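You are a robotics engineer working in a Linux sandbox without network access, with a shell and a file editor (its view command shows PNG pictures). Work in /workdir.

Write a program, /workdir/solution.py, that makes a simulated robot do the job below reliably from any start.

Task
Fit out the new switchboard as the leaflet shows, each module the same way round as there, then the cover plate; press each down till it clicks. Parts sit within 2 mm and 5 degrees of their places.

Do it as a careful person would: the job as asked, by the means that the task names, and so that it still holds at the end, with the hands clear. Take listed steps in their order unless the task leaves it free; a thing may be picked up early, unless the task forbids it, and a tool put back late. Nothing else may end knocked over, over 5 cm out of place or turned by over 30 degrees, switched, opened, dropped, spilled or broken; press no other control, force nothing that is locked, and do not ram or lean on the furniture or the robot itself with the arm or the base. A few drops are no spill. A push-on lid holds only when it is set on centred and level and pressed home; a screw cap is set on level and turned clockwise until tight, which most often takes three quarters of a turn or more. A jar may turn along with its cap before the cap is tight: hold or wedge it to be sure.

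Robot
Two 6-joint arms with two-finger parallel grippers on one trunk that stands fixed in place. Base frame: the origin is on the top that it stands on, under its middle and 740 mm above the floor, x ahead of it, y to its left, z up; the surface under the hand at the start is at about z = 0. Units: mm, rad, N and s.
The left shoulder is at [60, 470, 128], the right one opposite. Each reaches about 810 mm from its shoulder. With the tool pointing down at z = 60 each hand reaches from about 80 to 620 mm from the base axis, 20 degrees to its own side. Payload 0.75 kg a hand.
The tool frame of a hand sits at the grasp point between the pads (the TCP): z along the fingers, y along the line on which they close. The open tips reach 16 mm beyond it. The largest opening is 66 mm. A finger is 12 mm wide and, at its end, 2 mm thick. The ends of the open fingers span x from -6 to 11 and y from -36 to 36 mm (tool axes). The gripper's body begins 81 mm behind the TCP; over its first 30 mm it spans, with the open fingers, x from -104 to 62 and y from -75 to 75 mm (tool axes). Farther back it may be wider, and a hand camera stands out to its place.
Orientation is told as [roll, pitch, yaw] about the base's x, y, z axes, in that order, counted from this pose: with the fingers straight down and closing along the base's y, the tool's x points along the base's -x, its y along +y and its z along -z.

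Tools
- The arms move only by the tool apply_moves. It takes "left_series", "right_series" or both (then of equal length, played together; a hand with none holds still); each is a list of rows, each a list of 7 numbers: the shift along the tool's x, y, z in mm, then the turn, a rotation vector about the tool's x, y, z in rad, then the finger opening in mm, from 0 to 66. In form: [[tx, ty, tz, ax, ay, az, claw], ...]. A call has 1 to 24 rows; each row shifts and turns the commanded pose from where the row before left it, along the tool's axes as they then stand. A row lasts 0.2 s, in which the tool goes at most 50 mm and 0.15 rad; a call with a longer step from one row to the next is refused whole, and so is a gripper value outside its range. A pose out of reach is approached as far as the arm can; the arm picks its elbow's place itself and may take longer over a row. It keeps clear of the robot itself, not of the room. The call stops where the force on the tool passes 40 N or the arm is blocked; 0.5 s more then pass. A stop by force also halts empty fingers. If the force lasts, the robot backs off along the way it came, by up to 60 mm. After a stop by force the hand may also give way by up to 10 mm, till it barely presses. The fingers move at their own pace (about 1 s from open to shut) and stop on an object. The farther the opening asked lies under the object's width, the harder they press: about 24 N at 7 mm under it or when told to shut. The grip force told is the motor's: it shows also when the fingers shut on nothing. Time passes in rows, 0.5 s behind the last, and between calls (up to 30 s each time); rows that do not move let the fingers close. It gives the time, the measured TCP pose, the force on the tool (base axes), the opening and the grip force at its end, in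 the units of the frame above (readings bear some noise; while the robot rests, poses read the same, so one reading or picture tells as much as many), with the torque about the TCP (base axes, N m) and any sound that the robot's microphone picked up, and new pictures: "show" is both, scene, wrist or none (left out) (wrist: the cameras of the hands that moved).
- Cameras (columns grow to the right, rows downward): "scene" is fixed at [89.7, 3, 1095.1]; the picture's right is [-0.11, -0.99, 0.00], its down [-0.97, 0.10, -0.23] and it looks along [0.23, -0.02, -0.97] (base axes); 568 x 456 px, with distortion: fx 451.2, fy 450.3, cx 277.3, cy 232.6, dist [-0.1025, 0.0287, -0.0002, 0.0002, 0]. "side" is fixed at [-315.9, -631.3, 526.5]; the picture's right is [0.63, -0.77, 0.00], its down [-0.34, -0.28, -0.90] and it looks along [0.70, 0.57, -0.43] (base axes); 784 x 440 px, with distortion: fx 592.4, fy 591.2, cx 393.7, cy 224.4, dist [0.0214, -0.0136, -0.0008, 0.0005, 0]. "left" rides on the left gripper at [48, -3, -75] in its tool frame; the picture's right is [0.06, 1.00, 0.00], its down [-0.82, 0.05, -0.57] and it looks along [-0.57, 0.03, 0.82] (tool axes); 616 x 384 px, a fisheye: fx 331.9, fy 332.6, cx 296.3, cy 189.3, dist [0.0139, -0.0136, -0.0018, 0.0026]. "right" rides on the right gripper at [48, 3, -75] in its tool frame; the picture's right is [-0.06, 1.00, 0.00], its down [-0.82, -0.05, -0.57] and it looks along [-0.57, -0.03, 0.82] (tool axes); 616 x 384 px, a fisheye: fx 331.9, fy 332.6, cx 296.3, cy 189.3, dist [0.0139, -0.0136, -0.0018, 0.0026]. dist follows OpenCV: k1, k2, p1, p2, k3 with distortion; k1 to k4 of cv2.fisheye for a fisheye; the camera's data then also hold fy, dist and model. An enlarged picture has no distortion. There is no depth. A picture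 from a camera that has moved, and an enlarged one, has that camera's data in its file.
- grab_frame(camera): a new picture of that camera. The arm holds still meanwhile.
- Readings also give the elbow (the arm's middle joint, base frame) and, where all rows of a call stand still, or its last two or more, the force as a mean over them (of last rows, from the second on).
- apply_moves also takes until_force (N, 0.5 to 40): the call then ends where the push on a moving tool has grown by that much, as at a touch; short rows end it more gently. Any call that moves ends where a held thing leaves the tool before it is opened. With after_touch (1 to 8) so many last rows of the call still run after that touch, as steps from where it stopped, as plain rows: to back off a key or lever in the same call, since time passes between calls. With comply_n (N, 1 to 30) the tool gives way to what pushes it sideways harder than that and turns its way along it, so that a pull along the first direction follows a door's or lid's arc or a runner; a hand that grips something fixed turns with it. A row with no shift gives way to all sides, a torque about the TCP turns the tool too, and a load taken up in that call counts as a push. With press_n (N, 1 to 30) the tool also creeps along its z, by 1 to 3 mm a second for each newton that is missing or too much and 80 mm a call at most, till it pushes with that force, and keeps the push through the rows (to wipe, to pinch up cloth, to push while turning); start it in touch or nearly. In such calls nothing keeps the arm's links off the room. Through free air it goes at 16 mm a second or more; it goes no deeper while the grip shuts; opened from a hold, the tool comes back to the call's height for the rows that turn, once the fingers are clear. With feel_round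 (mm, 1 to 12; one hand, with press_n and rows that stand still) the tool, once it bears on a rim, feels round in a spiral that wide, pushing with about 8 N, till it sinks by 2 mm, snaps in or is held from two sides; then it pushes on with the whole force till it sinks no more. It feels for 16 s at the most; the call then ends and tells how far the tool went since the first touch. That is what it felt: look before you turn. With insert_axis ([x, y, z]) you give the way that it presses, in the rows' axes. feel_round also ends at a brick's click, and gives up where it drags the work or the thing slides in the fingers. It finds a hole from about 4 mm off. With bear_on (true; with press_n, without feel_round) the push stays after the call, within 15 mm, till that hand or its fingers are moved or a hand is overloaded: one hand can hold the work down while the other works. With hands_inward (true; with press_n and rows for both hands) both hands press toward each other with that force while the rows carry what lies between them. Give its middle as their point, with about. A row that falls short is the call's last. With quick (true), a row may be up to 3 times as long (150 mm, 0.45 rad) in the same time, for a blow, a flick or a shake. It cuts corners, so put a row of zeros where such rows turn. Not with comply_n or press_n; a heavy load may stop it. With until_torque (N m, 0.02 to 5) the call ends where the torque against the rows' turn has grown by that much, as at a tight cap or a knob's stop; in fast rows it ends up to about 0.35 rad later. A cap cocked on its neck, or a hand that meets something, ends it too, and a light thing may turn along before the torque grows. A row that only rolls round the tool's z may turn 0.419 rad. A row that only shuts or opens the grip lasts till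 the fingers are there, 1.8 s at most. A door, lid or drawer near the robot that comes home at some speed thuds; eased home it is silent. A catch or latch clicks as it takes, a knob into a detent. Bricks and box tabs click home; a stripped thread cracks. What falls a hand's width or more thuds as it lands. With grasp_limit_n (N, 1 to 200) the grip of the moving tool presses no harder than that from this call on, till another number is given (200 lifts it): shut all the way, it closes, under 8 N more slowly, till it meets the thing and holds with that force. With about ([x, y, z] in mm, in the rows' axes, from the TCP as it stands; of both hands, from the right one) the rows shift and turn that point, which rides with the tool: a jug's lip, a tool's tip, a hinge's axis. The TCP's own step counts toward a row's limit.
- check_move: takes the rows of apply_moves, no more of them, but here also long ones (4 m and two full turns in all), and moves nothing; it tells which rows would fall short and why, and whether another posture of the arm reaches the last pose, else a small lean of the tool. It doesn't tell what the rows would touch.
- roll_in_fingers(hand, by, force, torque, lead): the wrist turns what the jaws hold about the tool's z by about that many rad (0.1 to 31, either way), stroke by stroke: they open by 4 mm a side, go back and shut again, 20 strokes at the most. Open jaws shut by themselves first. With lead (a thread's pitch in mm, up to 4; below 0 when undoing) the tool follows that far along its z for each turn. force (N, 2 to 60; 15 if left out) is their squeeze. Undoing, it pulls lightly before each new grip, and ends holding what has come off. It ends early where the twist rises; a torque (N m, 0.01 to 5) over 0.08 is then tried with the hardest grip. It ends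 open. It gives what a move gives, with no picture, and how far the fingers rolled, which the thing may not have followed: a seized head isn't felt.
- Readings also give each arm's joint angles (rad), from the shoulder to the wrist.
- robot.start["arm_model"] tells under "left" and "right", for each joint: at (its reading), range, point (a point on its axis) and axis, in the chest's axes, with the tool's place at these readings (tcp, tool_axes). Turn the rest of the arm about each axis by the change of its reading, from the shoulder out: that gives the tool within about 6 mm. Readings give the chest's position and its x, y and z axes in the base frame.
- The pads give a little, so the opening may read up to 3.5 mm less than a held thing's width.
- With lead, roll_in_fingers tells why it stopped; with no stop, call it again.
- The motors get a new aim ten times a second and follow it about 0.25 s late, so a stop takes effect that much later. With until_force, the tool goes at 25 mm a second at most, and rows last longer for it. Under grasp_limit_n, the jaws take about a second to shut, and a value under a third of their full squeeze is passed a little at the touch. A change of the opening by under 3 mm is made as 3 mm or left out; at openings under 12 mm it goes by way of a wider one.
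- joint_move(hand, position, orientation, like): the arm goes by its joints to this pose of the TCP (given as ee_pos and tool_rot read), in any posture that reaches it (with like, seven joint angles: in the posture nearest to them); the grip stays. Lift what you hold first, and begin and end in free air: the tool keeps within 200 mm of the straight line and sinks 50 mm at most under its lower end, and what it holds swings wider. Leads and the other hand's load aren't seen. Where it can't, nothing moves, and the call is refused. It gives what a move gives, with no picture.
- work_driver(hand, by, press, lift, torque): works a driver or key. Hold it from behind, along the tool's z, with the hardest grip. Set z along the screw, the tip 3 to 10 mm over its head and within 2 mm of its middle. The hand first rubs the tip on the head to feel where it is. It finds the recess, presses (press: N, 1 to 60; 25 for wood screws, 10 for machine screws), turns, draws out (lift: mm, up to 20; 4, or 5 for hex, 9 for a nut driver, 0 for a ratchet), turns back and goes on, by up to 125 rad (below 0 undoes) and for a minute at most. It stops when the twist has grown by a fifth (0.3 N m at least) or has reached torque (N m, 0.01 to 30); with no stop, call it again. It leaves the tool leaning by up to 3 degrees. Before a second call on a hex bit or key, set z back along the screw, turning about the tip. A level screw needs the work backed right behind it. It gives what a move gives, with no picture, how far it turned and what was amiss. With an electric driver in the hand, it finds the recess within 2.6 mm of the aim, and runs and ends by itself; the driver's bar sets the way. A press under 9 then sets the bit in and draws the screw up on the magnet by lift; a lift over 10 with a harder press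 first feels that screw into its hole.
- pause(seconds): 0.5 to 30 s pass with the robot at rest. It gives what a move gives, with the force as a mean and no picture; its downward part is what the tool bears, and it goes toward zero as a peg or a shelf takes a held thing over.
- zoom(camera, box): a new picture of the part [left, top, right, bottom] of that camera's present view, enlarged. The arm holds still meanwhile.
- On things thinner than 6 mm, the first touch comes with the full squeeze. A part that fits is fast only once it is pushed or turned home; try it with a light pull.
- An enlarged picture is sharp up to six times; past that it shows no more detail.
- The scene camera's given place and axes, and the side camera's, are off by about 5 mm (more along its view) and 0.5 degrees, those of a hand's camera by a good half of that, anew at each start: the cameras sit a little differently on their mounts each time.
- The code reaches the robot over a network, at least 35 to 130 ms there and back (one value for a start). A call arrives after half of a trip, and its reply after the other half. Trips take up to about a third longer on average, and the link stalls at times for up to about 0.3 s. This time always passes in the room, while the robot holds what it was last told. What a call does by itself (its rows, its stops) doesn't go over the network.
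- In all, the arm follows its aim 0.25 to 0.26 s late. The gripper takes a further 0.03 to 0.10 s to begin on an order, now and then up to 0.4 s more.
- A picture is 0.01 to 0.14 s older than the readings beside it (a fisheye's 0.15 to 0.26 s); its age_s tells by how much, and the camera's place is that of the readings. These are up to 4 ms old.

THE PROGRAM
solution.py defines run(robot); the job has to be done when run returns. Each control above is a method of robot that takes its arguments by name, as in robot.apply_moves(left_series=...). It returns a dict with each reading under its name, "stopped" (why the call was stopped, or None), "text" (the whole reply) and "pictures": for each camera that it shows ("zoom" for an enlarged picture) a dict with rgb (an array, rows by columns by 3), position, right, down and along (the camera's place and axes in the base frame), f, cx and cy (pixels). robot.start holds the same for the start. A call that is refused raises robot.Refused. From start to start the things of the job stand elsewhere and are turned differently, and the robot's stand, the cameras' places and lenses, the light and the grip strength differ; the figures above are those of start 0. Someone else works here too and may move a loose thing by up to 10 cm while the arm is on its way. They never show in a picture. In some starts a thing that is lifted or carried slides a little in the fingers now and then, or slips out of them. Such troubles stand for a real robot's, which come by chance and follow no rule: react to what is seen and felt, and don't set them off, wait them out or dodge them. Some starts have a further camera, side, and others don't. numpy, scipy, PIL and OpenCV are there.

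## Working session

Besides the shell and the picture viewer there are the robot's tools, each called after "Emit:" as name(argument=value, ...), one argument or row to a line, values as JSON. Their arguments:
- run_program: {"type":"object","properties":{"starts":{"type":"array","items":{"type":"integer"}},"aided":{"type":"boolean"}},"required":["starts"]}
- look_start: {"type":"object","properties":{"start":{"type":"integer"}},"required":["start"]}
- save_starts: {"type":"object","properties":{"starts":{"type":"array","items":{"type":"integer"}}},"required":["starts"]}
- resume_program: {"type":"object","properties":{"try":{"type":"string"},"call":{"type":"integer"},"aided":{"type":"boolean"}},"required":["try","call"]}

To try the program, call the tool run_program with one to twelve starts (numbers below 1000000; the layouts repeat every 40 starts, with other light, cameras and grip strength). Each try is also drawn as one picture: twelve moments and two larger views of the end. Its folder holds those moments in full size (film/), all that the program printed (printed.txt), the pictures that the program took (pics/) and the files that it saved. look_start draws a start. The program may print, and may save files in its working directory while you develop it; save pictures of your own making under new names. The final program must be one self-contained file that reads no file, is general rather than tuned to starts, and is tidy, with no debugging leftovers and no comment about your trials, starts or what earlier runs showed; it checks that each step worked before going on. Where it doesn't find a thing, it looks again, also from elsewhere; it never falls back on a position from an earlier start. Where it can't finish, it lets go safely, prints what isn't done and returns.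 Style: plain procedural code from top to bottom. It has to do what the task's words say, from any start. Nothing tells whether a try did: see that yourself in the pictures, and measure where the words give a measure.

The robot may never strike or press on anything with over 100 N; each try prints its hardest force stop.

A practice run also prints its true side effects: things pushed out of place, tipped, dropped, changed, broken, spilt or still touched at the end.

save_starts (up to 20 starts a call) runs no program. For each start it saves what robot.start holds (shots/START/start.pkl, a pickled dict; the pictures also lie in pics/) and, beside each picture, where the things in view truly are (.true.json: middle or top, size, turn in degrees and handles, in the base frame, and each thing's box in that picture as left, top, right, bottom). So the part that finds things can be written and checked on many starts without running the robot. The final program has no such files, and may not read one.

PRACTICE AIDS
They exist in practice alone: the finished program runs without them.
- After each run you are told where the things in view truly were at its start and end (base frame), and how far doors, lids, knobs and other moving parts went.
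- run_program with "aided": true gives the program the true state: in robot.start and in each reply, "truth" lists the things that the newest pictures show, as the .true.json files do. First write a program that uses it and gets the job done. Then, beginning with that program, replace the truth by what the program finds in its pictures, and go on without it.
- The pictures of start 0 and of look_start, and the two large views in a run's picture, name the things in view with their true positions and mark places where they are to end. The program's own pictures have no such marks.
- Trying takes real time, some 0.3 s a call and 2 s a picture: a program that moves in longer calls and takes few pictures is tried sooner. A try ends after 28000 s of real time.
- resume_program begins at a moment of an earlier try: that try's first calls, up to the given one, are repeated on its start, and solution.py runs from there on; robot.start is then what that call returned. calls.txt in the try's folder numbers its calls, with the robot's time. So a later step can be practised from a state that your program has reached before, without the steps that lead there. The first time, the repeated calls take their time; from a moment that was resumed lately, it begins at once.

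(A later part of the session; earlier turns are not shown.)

Emit:
run_program(
  starts=[73,74,76,78,80,81,82,83,84,85,86,92],
)

```text
start 73: the program ran to its end; ended at 670 s after 591 calls; force stops 0; side effects: none; picture: runs/028_start73/film.png
truly, at the start (base frame, mm): switchboard box middle [306.0, -51.0, 24.0], turned 9.0 degrees; white switch module middle [440.0, 383.0, 20.0], turned -98.0 degrees; white switch module middle [334.0, 235.0, 20.0], turned -98.0 degrees; white switch module middle [427.0, 278.0, 20.0], turned -98.0 degrees; white switch module middle [355.0, 395.0, 20.0], turned -98.0 degrees; fan regulator module middle [326.0, 175.0, 24.0], turned -98.0 degrees; pilot lamp module middle [434.0, 331.0, 19.0], turned -98.0 degrees; red switch module middle [341.0, 289.0, 20.0], turned -98.0 degrees; socket module middle [412.0, 164.0, 18.0], turned -98.0 degrees; charger module middle [419.0, 224.0, 18.0], turned -98.0 degrees; blank module middle [348.0, 342.0, 18.0], turned -98.0 degrees; cover plate middle [360.0, -394.0, 21.0], turned 48.0 degrees; module tray middle [383.0, 275.0, 6.0], turned -98.0 degrees; switchboard leaflet middle [618.0, -13.0, 133.0], turned -90.0 degrees; cover tray middle [356.0, -319.0, 9.0], turned -73.0 degrees
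truly, at the end (base frame, mm): switchboard box middle [306.0, -51.0, 24.0], turned 9.0 degrees; white switch module middle [290.0, -27.0, 45.0], turned 9.0 degrees; white switch module middle [244.0, -34.0, 45.0], turned 9.0 degrees; white switch module middle [267.0, -30.0, 45.0], turned 9.0 degrees; white switch module middle [313.0, -23.0, 45.0], turned 9.0 degrees; fan regulator module middle [348.0, -17.0, 49.0], turned 9.0 degrees; pilot lamp module middle [255.0, -99.0, 44.0], turned 9.0 degrees; red switch module middle [278.0, -95.0, 45.0], turned 9.0 degrees; socket module middle [313.0, -90.0, 43.0], turned 9.0 degrees; charger module middle [347.0, -84.0, 43.0], turned 9.0 degrees; blank module middle [370.0, -80.0, 43.0], turned 9.0 degrees; cover plate middle [307.0, -57.0, 51.0], turned 9.0 degrees; cover tray middle [354.0, -317.0, 9.0], turned -73.0 degrees; module tray middle [383.0, 275.0, 6.0], turned -98.0 degrees; folded yellow baby t-shirt middle [270.0, -755.0, 30.0], turned -89.0 degrees; folded yellow baby t-shirt middle [278.0, -752.0, 10.0], turned -91.0 degrees

start 74: the program ran to its end; ended at 508 s after 456 calls; force stops 0; side effects: none; picture: runs/028_start74/film.png
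truly, at the start (base frame, mm): switchboard box middle [305.0, -16.0, 24.0], turned 167.0 degrees; white switch module middle [444.0, 401.0, 20.0], turned -88.0 degrees; white switch module middle [363.0, 237.0, 20.0], turned -88.0 degrees; white switch module middle [448.0, 295.0, 20.0], turned -88.0 degrees; white switch module middle [358.0, 398.0, 20.0], turned -88.0 degrees; fan regulator module middle [365.0, 177.0, 24.0], turned -88.0 degrees; pilot lamp module middle [446.0, 348.0, 19.0], turned -88.0 degrees; red switch module middle [362.0, 292.0, 20.0], turned -88.0 degrees; socket module middle [451.0, 180.0, 18.0], turned -88.0 degrees; charger module middle [449.0, 240.0, 18.0], turned -88.0 degrees; blank module middle [360.0, 345.0, 18.0], turned -88.0 degrees; cover plate middle [363.0, -386.0, 22.0], turned -69.0 degrees; module tray middle [405.0, 284.0, 6.0], turned -88.0 degrees; cover tray middle [349.0, -292.0, 9.0], turned -96.0 degrees; switchboard leaflet middle [631.0, -34.0, 133.0], turned -89.0 degrees
truly, at the end (base frame, mm): switchboard box middle [305.0, -17.0, 24.0], turned 167.0 degrees; white switch module middle [333.0, -51.0, 45.0], turned 167.0 degrees; white switch module middle [356.0, -57.0, 45.0], turned 167.0 degrees; white switch module middle [310.0, -46.0, 45.0], turned 167.0 degrees; white switch module middle [287.0, -40.0, 45.0], turned 167.0 degrees; fan regulator module middle [253.0, -32.0, 49.0], turned 167.0 degrees; pilot lamp module middle [371.0, 8.0, 44.0], turned 167.0 degrees; red switch module middle [348.0, 13.0, 45.0], turned 167.0 degrees; socket module middle [314.0, 21.0, 43.0], turned 167.0 degrees; charger module middle [279.0, 29.0, 43.0], turned 167.0 degrees; blank module middle [257.0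, 35.0, 43.0], turned 167.0 degrees; cover plate middle [306.0, -11.0, 51.0], turned -13.0 degrees; cover tray middle [350.0, -290.0, 9.0], turned -97.0 degrees; module tray middle [405.0, 284.0, 6.0], turned -88.0 degrees; folded yellow baby t-shirt middle [270.0, -755.0, 30.0], turned -89.0 degrees; folded yellow baby t-shirt middle [278.0, -752.0, 10.0], turned -91.0 degrees

start 76: the program ran to its end; ended at 645 s after 548 calls; force stops 0; side effects: none; picture: runs/028_start76/film.png
truly, at the start (base frame, mm): switchboard box middle [307.0, -38.0, 24.0], turned -171.0 degrees; white switch module middle [425.0, 346.0, 20.0], turned -95.0 degrees; white switch module middle [325.0, 193.0, 20.0], turned -95.0 degrees; white switch module middle [415.0, 240.0, 20.0], turned -95.0 degrees; white switch module middle [339.0, 354.0, 20.0], turned -95.0 degrees; fan regulator module middle [319.0, 133.0, 24.0], turned -95.0 degrees; pilot lamp module middle [420.0, 293.0, 19.0], turned -95.0 degrees; red switch module middle [330.0, 248.0, 20.0], turned -95.0 degrees; socket module middle [405.0, 126.0, 18.0], turned -95.0 degrees; charger module middle [411.0, 185.0, 18.0], turned -95.0 degrees; blank module middle [335.0, 301.0, 18.0], turned -95.0 degrees; cover plate middle [383.0, -394.0, 18.0], turned -153.0 degrees; module tray middle [372.0, 235.0, 6.0], turned -95.0 degrees; switchboard leaflet middle [624.0, -42.0, 133.0], turned -89.0 degrees; cover tray middle [306.0, -381.0, 9.0], turned -68.0 degrees
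truly, at the end (base frame, mm): switchboard box middle [307.0, -38.0, 24.0], turned -171.0 degrees; white switch module middle [322.0, -63.0, 45.0], turned -171.0 degrees; white switch module middle [369.0, -56.0, 45.0], turned -171.0 degrees; white switch module middle [299.0, -67.0, 45.0], turned -172.0 degrees; white switch module middle [346.0, -60.0, 45.0], turned -172.0 degrees; fan regulator module middle [264.0, -72.0, 49.0], turned -171.0 degrees; pilot lamp module middle [359.0, 9.0, 44.0], turned -172.0 degrees; red switch module middle [336.0, 6.0, 45.0], turned -172.0 degrees; socket module middle [301.0, 0.0, 43.0], turned -171.0 degrees; charger module middle [266.0, -5.0, 43.0], turned -172.0 degrees; blank module middle [243.0, -8.0, 43.0], turned -171.0 degrees; cover plate middle [306.0, -32.0, 51.0], turned 8.0 degrees; cover tray middle [306.0, -381.0, 9.0], turned -68.0 degrees; module tray middle [372.0, 235.0, 6.0], turned -95.0 degrees; folded yellow baby t-shirt middle [270.0, -755.0, 30.0], turned -89.0 degrees; folded yellow baby t-shirt middle [278.0, -752.0, 10.0], turned -91.0 degrees

start 78: the program ran to its end; ended at 54 s after 35 calls; force stops 0; side effects: none; picture: runs/028_start78/film.png
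truly, at the start (base frame, mm): switchboard box middle [374.0, 11.0, 24.0], turned 177.0 degrees; white switch module middle [400.0, 401.0, 20.0], turned -83.0 degrees; white switch module middle [334.0, 231.0, 20.0], turned -83.0 degrees; white switch module middle [413.0, 296.0, 20.0], turned -83.0 degrees; white switch module middle [315.0, 391.0, 20.0], turned -83.0 degrees; fan regulator module middle [341.0, 171.0, 24.0], turned -83.0 degrees; pilot lamp module middle [406.0, 348.0, 19.0], turned -83.0 degrees; red switch module middle [327.0, 286.0, 20.0], turned -83.0 degrees; socket module middle [426.0, 181.0, 18.0], turned -83.0 degrees; charger module middle [419.0, 241.0, 18.0], turned -83.0 degrees; blank module middle [321.0, 338.0, 18.0], turned -83.0 degrees; cover plate middle [283.0, -226.0, 18.0], turned -176.0 degrees; cover tray middle [311.0, -344.0, 9.0], turned -87.0 degrees; module tray middle [371.0, 282.0, 6.0], turned -83.0 degrees; folded yellow baby t-shirt middle [270.0, -755.0, 30.0], turned -89.0 degrees; folded yellow baby t-shirt middle [278.0, -752.0, 10.0], turned -91.0 degrees
truly, at the end (base frame, mm): switchboard box middle [374.0, 11.0, 24.0], turned 177.0 degrees; white switch module middle [400.0, 401.0, 20.0], turned -83.0 degrees; white switch module middle [334.0, 231.0, 20.0], turned -83.0 degrees; white switch module middle [413.0, 296.0, 20.0], turned -83.0 degrees; white switch module middle [315.0, 391.0, 20.0], turned -83.0 degrees; fan regulator module middle [341.0, 171.0, 24.0], turned -83.0 degrees; pilot lamp module middle [406.0, 348.0, 19.0], turned -83.0 degrees; red switch module middle [327.0, 286.0, 20.0], turned -83.0 degrees; socket module middle [426.0, 181.0, 18.0], turned -83.0 degrees; charger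 module middle [419.0, 241.0, 18.0], turned -83.0 degrees; blank module middle [321.0, 338.0, 18.0], turned -83.0 degrees; cover plate middle [283.0, -226.0, 18.0], turned -176.0 degrees; cover tray middle [311.0, -344.0, 9.0], turned -87.0 degrees; module tray middle [371.0, 282.0, 6.0], turned -83.0 degrees; folded yellow baby t-shirt middle [270.0, -755.0, 30.0], turned -89.0 degrees; folded yellow baby t-shirt middle [278.0, -752.0, 10.0], turned -91.0 degrees
Not done: no module is fitted, as the box was not found

start 80: the program ran to its end; ended at 455 s after 420 calls; force stops 0; side effects: none; picture: runs/028_start80/film.png
truly, at the start (base frame, mm): switchboard box middle [333.0, -13.0, 24.0], turned -88.0 degrees; white switch module middle [407.0, 405.0, 20.0], turned -87.0 degrees; white switch module middle [329.0, 239.0, 20.0], turned -87.0 degrees; white switch module middle [412.0, 299.0, 20.0], turned -87.0 degrees; white switch module middle [321.0, 400.0, 20.0], turned -87.0 degrees; fan regulator module middle [332.0, 180.0, 24.0], turned -87.0 degrees; pilot lamp module middle [409.0, 352.0, 19.0], turned -87.0 degrees; red switch module middle [326.0, 294.0, 20.0], turned -87.0 degrees; socket module middle [418.0, 184.0, 18.0], turned -87.0 degrees; charger module middle [415.0, 244.0, 18.0], turned -87.0 degrees; blank module middle [323.0, 347.0, 18.0], turned -87.0 degrees; cover plate middle [293.0, -314.0, 17.0], turned -12.0 degrees; cover tray middle [369.0, -347.0, 9.0], turned -112.0 degrees; module tray middle [369.0, 288.0, 6.0], turned -87.0 degrees; folded yellow baby t-shirt middle [270.0, -755.0, 30.0], turned -89.0 degrees; folded yellow baby t-shirt middle [278.0, -752.0, 10.0], turned -91.0 degrees
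truly, at the end (base frame, mm): switchboard box middle [333.0, -13.0, 24.0], turned -88.0 degrees; white switch module middle [359.0, 0.0, 45.0], turned -88.0 degrees; white switch module middle [358.0, 47.0, 45.0], turned -88.0 degrees; white switch module middle [358.0, 24.0, 45.0], turned -88.0 degrees; white switch module middle [360.0, -23.0, 45.0], turned -88.0 degrees; fan regulator module middle [361.0, -59.0, 49.0], turned -88.0 degrees; pilot lamp module middle [292.0, 45.0, 44.0], turned -88.0 degrees; red switch module middle [292.0, 21.0, 45.0], turned -88.0 degrees; socket module middle [294.0, -14.0, 43.0], turned -88.0 degrees; charger module middle [295.0, -49.0, 43.0], turned -88.0 degrees; blank module middle [296.0, -73.0, 43.0], turned -88.0 degrees; cover plate middle [327.0, -13.0, 51.0], turned 92.0 degrees; cover tray middle [369.0, -347.0, 9.0], turned -112.0 degrees; module tray middle [369.0, 288.0, 6.0], turned -87.0 degrees; folded yellow baby t-shirt middle [270.0, -755.0, 30.0], turned -89.0 degrees; folded yellow baby t-shirt middle [278.0, -752.0, 10.0], turned -91.0 degrees

start 81: the program ran to its end; ended at 522 s after 474 calls; force stops 0; side effects: none; picture: runs/028_start81/film.png
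truly, at the start (base frame, mm): switchboard box middle [296.0, -33.0, 24.0], turned -168.0 degrees; white switch module middle [421.0, 380.0, 20.0], turned -93.0 degrees; white switch module middle [327.0, 224.0, 20.0], turned -93.0 degrees; white switch module middle [416.0, 274.0, 20.0], turned -93.0 degrees; white switch module middle [335.0, 385.0, 20.0], turned -93.0 degrees; fan regulator module middle [324.0, 164.0, 24.0], turned -93.0 degrees; pilot lamp module middle [418.0, 327.0, 19.0], turned -93.0 degrees; red switch module middle [330.0, 279.0, 20.0], turned -93.0 degrees; socket module middle [410.0, 160.0, 18.0], turned -93.0 degrees; charger module middle [413.0, 219.0, 18.0], turned -93.0 degrees; blank module middle [332.0, 332.0, 18.0], turned -93.0 degrees; cover plate middle [427.0, -418.0, 21.0], turned 160.0 degrees; cover tray middle [338.0, -374.0, 9.0], turned -66.0 degrees; module tray middle [372.0, 268.0, 6.0], turned -93.0 degrees; folded yellow baby t-shirt middle [270.0, -755.0, 30.0], turned -89.0 degrees; folded yellow baby t-shirt middle [278.0, -752.0, 10.0], turned -91.0 degrees
truly, at the end (base frame, mm): switchboard box middle [296.0, -33.0, 24.0], turned -168.0 degrees; white switch module middle [313.0, -57.0, 45.0], turned -168.0 degrees; white switch module middle [359.0, -48.0, 45.0], turned -168.0 degrees; white switch module middle [336.0, -53.0, 45.0], turned -168.0 degrees; white switch module middle [290.0, -62.0, 45.0], turned -168.0 degrees; fan regulator module middle [256.0, -70.0, 49.0], turned -168.0 degrees; pilot lamp module middle [346.0, 17.0, 44.0], turned -168.0 degrees; red switch module middle [323.0, 12.0, 45.0], turned -168.0 degrees; socket module middle [288.0, 5.0, 43.0], turned -168.0 degrees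; charger module middle [254.0, -3.0, 43.0], turned -168.0 degrees; blank module middle [231.0, -8.0, 43.0], turned -168.0 degrees; cover plate middle [295.0, -28.0, 51.0], turned -168.0 degrees; cover tray middle [341.0, -371.0, 9.0], turned -66.0 degrees; module tray middle [372.0, 268.0, 6.0], turned -93.0 degrees; folded yellow baby t-shirt middle [270.0, -755.0, 30.0], turned -89.0 degrees; folded yellow baby t-shirt middle [278.0, -752.0, 10.0], turned -91.0 degrees

start 82: the program ran to its end; ended at 523 s after 433 calls; force stops 0; side effects: none; picture: runs/028_start82/film.png
truly, at the start (base frame, mm): switchboard box middle [237.0, -29.0, 24.0], turned 43.0 degrees; white switch module middle [432.0, 405.0, 20.0], turned -95.0 degrees; white switch module middle [332.0, 252.0, 20.0], turned -95.0 degrees; white switch module middle [423.0, 300.0, 20.0], turned -95.0 degrees; white switch module middle [346.0, 413.0, 20.0], turned -95.0 degrees; fan regulator module middle [327.0, 192.0, 24.0], turned -95.0 degrees; pilot lamp module middle [427.0, 352.0, 19.0], turned -95.0 degrees; red switch module middle [337.0, 307.0, 20.0], turned -95.0 degrees; socket module middle [413.0, 185.0, 18.0], turned -95.0 degrees; charger module middle [418.0, 245.0, 18.0], turned -95.0 degrees; blank module middle [342.0, 360.0, 18.0], turned -95.0 degrees; cover plate middle [329.0, -404.0, 19.0], turned 30.0 degrees; cover tray middle [336.0, -351.0, 9.0], turned -74.0 degrees; module tray middle [379.0, 294.0, 6.0], turned -95.0 degrees; folded yellow baby t-shirt middle [270.0, -755.0, 30.0], turned -89.0 degrees; folded yellow baby t-shirt middle [278.0, -752.0, 10.0], turned -91.0 degrees
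truly, at the end (base frame, mm): switchboard box middle [237.0, -29.0, 24.0], turned 43.0 degrees; white switch module middle [228.0, -2.0, 45.0], turned 43.0 degrees; white switch module middle [193.0, -34.0, 45.0], turned 43.0 degrees; white switch module middle [176.0, -50.0, 45.0], turned 43.0 degrees; white switch module middle [210.0, -18.0, 45.0], turned 43.0 degrees; fan regulator module middle [253.0, 22.0, 49.0], turned 43.0 degrees; pilot lamp module middle [221.0, -98.0, 44.0], turned 43.0 degrees; red switch module middle [238.0, -82.0, 45.0], turned 43.0 degrees; socket module middle [264.0, -58.0, 43.0], turned 43.0 degrees; charger module middle [290.0, -34.0, 43.0], turned 43.0 degrees; blank module middle [307.0, -18.0, 43.0], turned 43.0 degrees; cover plate middle [242.0, -34.0, 51.0], turned 43.0 degrees; cover tray middle [336.0, -351.0, 9.0], turned -74.0 degrees; module tray middle [379.0, 294.0, 6.0], turned -95.0 degrees; folded yellow baby t-shirt middle [270.0, -755.0, 30.0], turned -89.0 degrees; folded yellow baby t-shirt middle [278.0, -752.0, 10.0], turned -91.0 degrees

start 83: the program ran to its end; ended at 505 s after 435 calls; force stops 0; side effects: none; picture: runs/028_start83/film.png
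truly, at the start (base frame, mm): switchboard box middle [335.0, -8.0, 24.0], turned -179.0 degrees; white switch module middle [433.0, 385.0, 20.0], turned -94.0 degrees; white switch module middle [336.0, 231.0, 20.0], turned -94.0 degrees; white switch module middle [426.0, 279.0, 20.0], turned -94.0 degrees; white switch module middle [348.0, 391.0, 20.0], turned -94.0 degrees; fan regulator module middle [331.0, 171.0, 24.0], turned -94.0 degrees; pilot lamp module middle [429.0, 332.0, 19.0], turned -94.0 degrees; red switch module middle [340.0, 285.0, 20.0], turned -94.0 degrees; socket module middle [417.0, 164.0, 18.0], turned -94.0 degrees; charger module middle [422.0, 224.0, 18.0], turned -94.0 degrees; blank module middle [344.0, 338.0, 18.0], turned -94.0 degrees; cover plate middle [205.0, -211.0, 16.0], turned -175.0 degrees; cover tray middle [301.0, -331.0, 9.0], turned -88.0 degrees; module tray middle [382.0, 273.0, 6.0], turned -94.0 degrees; folded yellow baby t-shirt middle [270.0, -755.0, 30.0], turned -89.0 degrees; folded yellow baby t-shirt middle [278.0, -752.0, 10.0], turned -91.0 degrees
truly, at the end (base frame, mm): switchboard box middle [335.0, -8.0, 24.0], turned -179.0 degrees; white switch module middle [347.0, -35.0, 45.0], turned -180.0 degrees; white switch module middle [370.0, -35.0, 45.0], turned -179.0 degrees; white switch module middle [394.0, -34.0, 45.0], turned -179.0 degrees; white switch module middle [323.0, -35.0, 45.0], turned -179.0 degrees; fan regulator module middle [288.0, -35.0, 49.0], turned -179.0 degrees; pilot lamp module middle [393.0, 32.0, 44.0], turned -179.0 degrees; red switch module middle [370.0, 31.0, 45.0], turned -179.0 degrees; socket module middle [334.0, 31.0, 43.0], turned -179.0 degrees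; charger module middle [299.0, 31.0, 43.0], turned -179.0 degrees; blank module middle [276.0, 31.0, 43.0], turned -179.0 degrees; cover plate middle [335.0, -2.0, 51.0], turned 1.0 degrees; cover tray middle [300.0, -326.0, 9.0], turned -89.0 degrees; module tray middle [382.0, 273.0, 6.0], turned -94.0 degrees; folded yellow baby t-shirt middle [270.0, -755.0, 30.0], turned -89.0 degrees; folded yellow baby t-shirt middle [278.0, -752.0, 10.0], turned -91.0 degrees

start 84: the program ran to its end; ended at 512 s after 465 calls; force stops 0; side effects: none; picture: runs/028_start84/film.png
truly, at the start (base frame, mm): switchboard box middle [315.0, -15.0, 24.0], turned 9.0 degrees; white switch module middle [417.0, 384.0, 20.0], turned -89.0 degrees; white switch module middle [332.0, 222.0, 20.0], turned -89.0 degrees; white switch module middle [418.0, 278.0, 20.0], turned -89.0 degrees; white switch module middle [331.0, 383.0, 20.0], turned -89.0 degrees; fan regulator module middle [333.0, 162.0, 24.0], turned -89.0 degrees; pilot lamp module middle [417.0, 331.0, 19.0], turned -89.0 degrees; red switch module middle [332.0, 277.0, 20.0], turned -89.0 degrees; socket module middle [419.0, 163.0, 18.0], turned -89.0 degrees; charger module middle [418.0, 223.0, 18.0], turned -89.0 degrees; blank module middle [331.0, 330.0, 18.0], turned -89.0 degrees; cover plate middle [316.0, -434.0, 22.0], turned -82.0 degrees; module tray middle [375.0, 269.0, 6.0], turned -89.0 degrees; switchboard leaflet middle [630.0, -60.0, 133.0], turned -89.0 degrees; cover tray middle [322.0, -336.0, 9.0], turned -74.0 degrees
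truly, at the end (base frame, mm): switchboard box middle [315.0, -15.0, 24.0], turned 9.0 degrees; white switch module middle [253.0, 2.0, 45.0], turned 9.0 degrees; white switch module middle [276.0, 6.0, 45.0], turned 9.0 degrees; white switch module middle [299.0, 9.0, 45.0], turned 9.0 degrees; white switch module middle [323.0, 13.0, 45.0], turned 9.0 degrees; fan regulator module middle [357.0, 19.0, 49.0], turned 9.0 degrees; pilot lamp module middle [264.0, -63.0, 44.0], turned 9.0 degrees; red switch module middle [287.0, -59.0, 45.0], turned 9.0 degrees; socket module middle [322.0, -54.0, 43.0], turned 9.0 degrees; charger module middle [356.0, -48.0, 43.0], turned 9.0 degrees; blank module middle [380.0, -44.0, 43.0], turned 9.0 degrees; cover plate middle [316.0, -21.0, 51.0], turned -171.0 degrees; cover tray middle [329.0, -334.0, 9.0], turned -73.0 degrees; module tray middle [375.0, 269.0, 6.0], turned -89.0 degrees; folded yellow baby t-shirt middle [270.0, -755.0, 30.0], turned -89.0 degrees; folded yellow baby t-shirt middle [278.0, -752.0, 10.0], turned -91.0 degrees

start 85: the program ran to its end; ended at 727 s after 660 calls; force stops 0; side effects: none; picture: runs/028_start85/film.png
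truly, at the start (base frame, mm): switchboard box middle [349.0, -54.0, 24.0], turned 4.0 degrees; white switch module middle [430.0, 386.0, 20.0], turned -95.0 degrees; white switch module middle [331.0, 232.0, 20.0], turned -95.0 degrees; white switch module middle [421.0, 280.0, 20.0], turned -95.0 degrees; white switch module middle [344.0, 393.0, 20.0], turned -95.0 degrees; fan regulator module middle [326.0, 173.0, 24.0], turned -95.0 degrees; pilot lamp module middle [426.0, 333.0, 19.0], turned -95.0 degrees; red switch module middle [335.0, 287.0, 20.0], turned -95.0 degrees; socket module middle [412.0, 166.0, 18.0], turned -95.0 degrees; charger module middle [417.0, 225.0, 18.0], turned -95.0 degrees; blank module middle [340.0, 340.0, 18.0], turned -95.0 degrees; cover plate middle [291.0, -362.0, 19.0], turned 35.0 degrees; cover tray middle [375.0, -370.0, 9.0], turned -102.0 degrees; module tray middle [378.0, 275.0, 6.0], turned -95.0 degrees; folded yellow baby t-shirt middle [270.0, -755.0, 30.0], turned -89.0 degrees; folded yellow baby t-shirt middle [278.0, -752.0, 10.0], turned -91.0 degrees
truly, at the end (base frame, mm): switchboard box middle [349.0, -54.0, 24.0], turned 4.0 degrees; white switch module middle [359.0, -26.0, 45.0], turned 4.0 degrees; white switch module middle [312.0, -30.0, 45.0], turned 4.0 degrees; white switch module middle [288.0, -31.0, 45.0], turned 4.0 degrees; white switch module middle [335.0, -28.0, 45.0], turned 4.0 degrees; fan regulator module middle [394.0, -23.0, 49.0], turned 4.0 degrees; pilot lamp module middle [294.0, -97.0, 44.0], turned 5.0 degrees; red switch module middle [317.0, -95.0, 45.0], turned 5.0 degrees; socket module middle [352.0, -93.0, 43.0], turned 4.0 degrees; charger module middle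 [387.0, -90.0, 43.0], turned 5.0 degrees; blank module middle [411.0, -88.0, 43.0], turned 4.0 degrees; cover plate middle [350.0, -60.0, 51.0], turned 4.0 degrees; cover tray middle [376.0, -370.0, 9.0], turned -102.0 degrees; module tray middle [378.0, 275.0, 6.0], turned -95.0 degrees; folded yellow baby t-shirt middle [270.0, -755.0, 30.0], turned -89.0 degrees; folded yellow baby t-shirt middle [278.0, -752.0, 10.0], turned -91.0 degrees

start 86: the program ran to its end; ended at 474 s after 435 calls; force stops 0; side effects: none; picture: runs/028_start86/film.png
truly, at the start (base frame, mm): switchboard box middle [327.0, -18.0, 24.0], turned -93.0 degrees; white switch module middle [446.0, 409.0, 20.0], turned -89.0 degrees; white switch module middle [363.0, 247.0, 20.0], turned -89.0 degrees; white switch module middle [448.0, 304.0, 20.0], turned -89.0 degrees; white switch module middle [360.0, 408.0, 20.0], turned -89.0 degrees; fan regulator module middle [364.0, 187.0, 24.0], turned -89.0 degrees; pilot lamp module middle [447.0, 356.0, 19.0], turned -89.0 degrees; red switch module middle [362.0, 302.0, 20.0], turned -89.0 degrees; socket module middle [450.0, 189.0, 18.0], turned -89.0 degrees; charger module middle [449.0, 249.0, 18.0], turned -89.0 degrees; blank module middle [361.0, 355.0, 18.0], turned -89.0 degrees; cover plate middle [253.0, -337.0, 17.0], turned -49.0 degrees; cover tray middle [349.0, -338.0, 9.0], turned -106.0 degrees; module tray middle [405.0, 294.0, 6.0], turned -89.0 degrees; folded yellow baby t-shirt middle [270.0, -755.0, 30.0], turned -89.0 degrees; folded yellow baby t-shirt middle [278.0, -752.0, 10.0], turned -91.0 degrees
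truly, at the end (base frame, mm): switchboard box middle [327.0, -18.0, 24.0], turned -93.0 degrees; white switch module middle [355.0, -7.0, 45.0], turned -93.0 degrees; white switch module middle [357.0, 40.0, 45.0], turned -93.0 degrees; white switch module middle [356.0, 16.0, 45.0], turned -93.0 degrees; white switch module middle [354.0, -31.0, 45.0], turned -93.0 degrees; fan regulator module middle [352.0, -66.0, 49.0], turned -93.0 degrees; pilot lamp module middle [291.0, 43.0, 44.0], turned -93.0 degrees; red switch module middle [290.0, 19.0, 45.0], turned -93.0 degrees; socket module middle [288.0, -16.0, 43.0], turned -93.0 degrees; charger module middle [287.0, -51.0, 43.0], turned -93.0 degrees; blank module middle [285.0, -75.0, 43.0], turned -93.0 degrees; cover plate middle [321.0, -17.0, 51.0], turned 87.0 degrees; cover tray middle [351.0, -337.0, 9.0], turned -106.0 degrees; module tray middle [405.0, 294.0, 6.0], turned -89.0 degrees; folded yellow baby t-shirt middle [270.0, -755.0, 30.0], turned -89.0 degrees; folded yellow baby t-shirt middle [278.0, -752.0, 10.0], turned -91.0 degrees

start 92: the program ran to its end; ended at 573 s after 462 calls; force stops 0; side effects: none; picture: runs/028_start92/film.png
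truly, at the start (base frame, mm): switchboard box middle [195.0, 25.0, 24.0], turned 103.0 degrees; white switch module middle [313.0, 435.0, 20.0], turned -90.0 degrees; white switch module middle [227.0, 274.0, 20.0], turned -90.0 degrees; white switch module middle [313.0, 329.0, 20.0], turned -90.0 degrees; white switch module middle [227.0, 435.0, 20.0], turned -90.0 degrees; fan regulator module middle [227.0, 214.0, 24.0], turned -90.0 degrees; pilot lamp module middle [313.0, 382.0, 19.0], turned -90.0 degrees; red switch module middle [227.0, 329.0, 20.0], turned -90.0 degrees; socket module middle [313.0, 214.0, 18.0], turned -90.0 degrees; charger module middle [313.0, 274.0, 18.0], turned -90.0 degrees; blank module middle [227.0, 382.0, 18.0], turned -90.0 degrees; cover plate middle [260.0, -344.0, 21.0], turned -28.0 degrees; module tray middle [270.0, 320.0, 6.0], turned -90.0 degrees; cover tray middle [264.0, -278.0, 9.0], turned -78.0 degrees; folded yellow baby t-shirt middle [170.0, -705.0, 30.0], turned -89.0 degrees; folded yellow baby t-shirt middle [178.0, -702.0, 10.0], turned -91.0 degrees
truly, at the end (base frame, mm): switchboard box middle [195.0, 25.0, 24.0], turned 103.0 degrees; white switch module middle [166.0, 30.0, 45.0], turned 103.0 degrees; white switch module middle [171.0, 7.0, 45.0], turned 103.0 degrees; white switch module middle [177.0, -16.0, 45.0], turned 103.0 degrees; white switch module middle [182.0, -39.0, 45.0], turned 103.0 degrees; fan regulator module middle [158.0, 64.0, 49.0], turned 104.0 degrees; pilot lamp module middle [246.0, -24.0, 44.0], turned 103.0 degrees; red switch module middle [241.0, -1.0, 45.0], turned 103.0 degrees; socket module middle [233.0, 33.0, 43.0], turned 103.0 degrees; charger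 module middle [225.0, 68.0, 43.0], turned 103.0 degrees; blank module middle [220.0, 91.0, 43.0], turned 103.0 degrees; cover plate middle [201.0, 26.0, 51.0], turned -77.0 degrees; module tray middle [270.0, 320.0, 6.0], turned -90.0 degrees; cover tray middle [264.0, -278.0, 9.0], turned -78.0 degrees; folded yellow baby t-shirt middle [170.0, -705.0, 30.0], turned -89.0 degrees; folded yellow baby t-shirt middle [178.0, -702.0, 10.0], turned -91.0 degrees
```

```bash
cd /workdir && cp -r src dev/src_028 2>/dev/null; ls runs | tail -15; cat runs/028_start78/trace.txt | head -80; cat runs/028_start78/printed.txt
```

```text
027_start79
027_start98
027_start99
028_start73
028_start74
028_start76
028_start78
028_start80
028_start81
028_start82
028_start83
028_start84
028_start85
028_start86
028_start92
#3 calibrate_camera right False F=2.7
#6 calibrate_camera right False F=-2.9
#9 calibrate_camera right False F=-6.2
#12 calibrate_camera right False F=1.9
#15 calibrate_camera right False F=-2.9
#18 calibrate_camera right False F=-4.2
#21 calibrate_camera right False F=1.9
#24 calibrate_camera right False F=-3.3
#27 calibrate_camera right False F=1.9
#30 calibrate_camera right False F=-2.2
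#33 calibrate_camera right False F=2.7
Not done: no module is fitted, as the box was not found
```

```bash
cd /workdir && cat src/e_finding.py
```

```text
# ---------------------------------------------------------------- finding things

NEAR_YAWS = np.radians(np.arange(-12, 13, 3))
TILTED = [10, 10, 12, 0.12, 0.12, 0.15]
STEADY = [6, 6, 6, 0.04, 0.04, 0.08]
# Places of the tool for an overview (x, y toward the arm's own side, yaw) and the x they show.
VANTAGES = [(x, y, yaw, shown) for y in (30, 130, 235, 345, 450)
            for x, yaw, shown in ((200, 0.0, 330), (320, -2.8, 190))]


def convincing(result, share=0.7, colour=0.35):
    return result["share"] > share and result["colour"] > colour and result["seen"] > 0.15


def sure(result, share=0.75, colour=0.35):
    """Glare or tinted light may spoil a large part's colours; then its edges have to match all the better."""
    return convincing(result, share, colour) or convincing(result, 0.85, -1)


def calibrate_camera(arm, picture):
    """Finds where the hand's camera truly sits from where it sees the fingers."""
    view, guess = make_view(picture, np.eye(4)), inverse(arm.mount)
    best = max((fit(view, fingers_shape(arm.gap), guess, [4] * 3 + [0.005] * 3, (12, 5, 2.5, 2),
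                    start=guess @ frame((x, y, 0))) for x, y in itertools.product((-4, 0, 4), repeat=2)),
               key=lambda result: result["share"])
    if best["share"] > 0.7:
        arm.mount = inverse(best["pose"])
    return best["share"] > 0.7


def overviews(arm, near, count):
    """Yields batches of new views of the table, first of the point `near`, then of the rest."""
    places = sorted(VANTAGES, key=lambda place: np.hypot(place[3] - near[0], arm.side * place[1] - near[1]))
    for first in range(0, len(places), count):
        views = []
        for x, y, yaw, _ in places[first:first + count]:
            rise(arm, 130)
            arm.claw = arm.claw if arm.load else OPEN
            move(arm, pointing_down(x, arm.side * y, 190, arm.side * yaw))
            views.append(look(arm))
        yield views


def scan(view, part, height, level, yaws, count, others=(), spread=LOOSE):
    """Searches the whole of an overview for a part that stands at about this height."""
    ahead = view["pose"][:2, 2] / norm(view["pose"][:2, 2])
    x, y = view["pose"][:2, 3] + 170 * ahead
    return find(view, part, flat(x, y, height), level, (220, 220), yaws, count, others, spread)


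def refine_tilt(view, part, level, best):
    """Improves a find of a flat part that may lie aslant, by trying other tilts."""
    for _ in range(3):
        if not 0.25 < best["share"] < 0.9:
            break
        tries = [find(view, part, best["pose"] @ frame(axes=turn(tilt)), level, (25, 25), NEAR_YAWS, 1, (), TILTED)[0]
                 for tilt in ((0, 0, 0), (0.12, 0, 0), (-0.12, 0, 0), (0, 0.1, 0), (0, -0.1, 0))]
        best = max([best] + tries, key=lambda result: result["share"] + 0.3 * result["colour"])
    return best


def seek_box(arm, filled, near):
    for views in overviews(arm, near, 1):
        best = scan(views[0], BOXES[filled], BOX_TOP, 0, ALL_ROUND, 5, carried(arm))[0]
        if sure(best):
            arm.box = best["pose"]
            return True
    return False


def sight_box(arm, view, filled, others=()):
    """Updates the box's pose from a close view, searching around if it is not where it was."""
    part = BOXES[filled]
    result = fit(view, part, arm.box, STEADY, others=others)
    if result["share"] < 0.75 or norm(result["pose"][:3, 3] - arm.box[:3, 3]) > 8:
        found = find(view, part, arm.box, 0, (120, 120), np.radians(np.arange(-30, 31, 3)), 5, others)
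        result = max([result] + found, key=lambda each: each["count"] * each["share"])
    if result["share"] < 0.65 or result["count"] < (55 if result["share"] > 0.85 else 120):
        return False
    arm.box = result["pose"]
    return True


def calibrate_joints(arm):
    """Finds the joints' errors from views of the box, which stands level at a known height."""
    sights = []
    for yaw in (-0.2, -1.8):
        way = np.array([np.cos(yaw), arm.side * np.sin(yaw)])
        x, y = arm.box[:2, 3] - 35 * way
        move(arm, pointing_down(x, y, 170, arm.side * yaw))
        best = find(look(arm), BOXES[0], arm.box, 0, (50, 50), NEAR_YAWS)[0]
        if not sure(best):
            return False
        sights.append((arm.joints, inverse(arm.pose) @ best["pose"]))

    def misfit(unknowns):
        back = inverse(flat(*unknowns[6:8], BOX_TOP, unknowns[8]))
        misses = [as_six(back @ forward(arm, joints + unknowns[:6])[0] @ seen) * (1, 1, 1, 150, 150, 150)
                  for joints, seen in sights]
        return np.r_[np.ravel(misses), unknowns[:6] * (100, 40, 30, 14, 14, 11)]

    answer = least_squares(misfit, np.r_[np.zeros(6), arm.box[:2, 3], yaw_of(arm.box)], x_scale="jac")
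    if np.abs(answer.fun).max() > 3:
        return False
    arm.error, arm.box = answer.x[:6], flat(*answer.x[6:8], BOX_TOP, answer.x[8])
    arm.pose, arm.origin = forward(arm, arm.joints + arm.error)[0], arm.box
    return True


def get_ready(arm):
    """Calibrates the arm's camera and joints, and finds the box."""
    if not calibrate_camera(arm, arm.robot.start["pictures"][arm.name]):
        if not any(calibrate_camera(arm, views[0]) for views in overviews(arm, (190, arm.side * 130), 1)):
            return False
    return any(seek_box(arm, 0, (300, 0)) and calibrate_joints(arm) for _ in range(3))


def carried(arm):
    return [(arm.load.part, arm.pose @ arm.load.pose)] if arm.load else []


def sight_load(arm, view, others=()):
    """Updates where the held part sits in the fingers; it may have slid down or swung. Where
    it shows too faintly for that, it is taken to sit as before."""
    load, axes = arm.load, arm.pose[:3, :3]
    gripped, last = arm.pose @ load.gripped, arm.pose @ load.pose
    slid = [last] + [shifted(gripped, -drop * UP) for drop in (-3, 0, 3, 6, 9, 12)]
    swung = (frame(gripped[:3, 3] + x * axes[:, 0] - drop * UP, turn(swing * axes[:, 1]) @ gripped[:3, :3])
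             for x in (-5, 0, 5) for drop in (0, 4, 8, 12) for swing in np.linspace(-0.54, 0.54, 7))
    shares = []
    for starts, spread, share in ((slid, [1.5, 0.7, 5, 0.015, 0.025, 0.015], 0.62),
                                  (swung, [6, 0.7, 8, 0.015, 0.3, 0.015], 0.8)):
        best = max((fit(view, load.part, gripped, spread, (6, 3, 2, 2), others, start, axes) for start in starts),
                   key=lambda result: result["share"] + 0.3 * result["marks"])
        if best["share"] > share:
            load.pose = inverse(arm.pose) @ best["pose"]
            return True
        shares.append(best["share"])
    return shares[0] > 0.4
```

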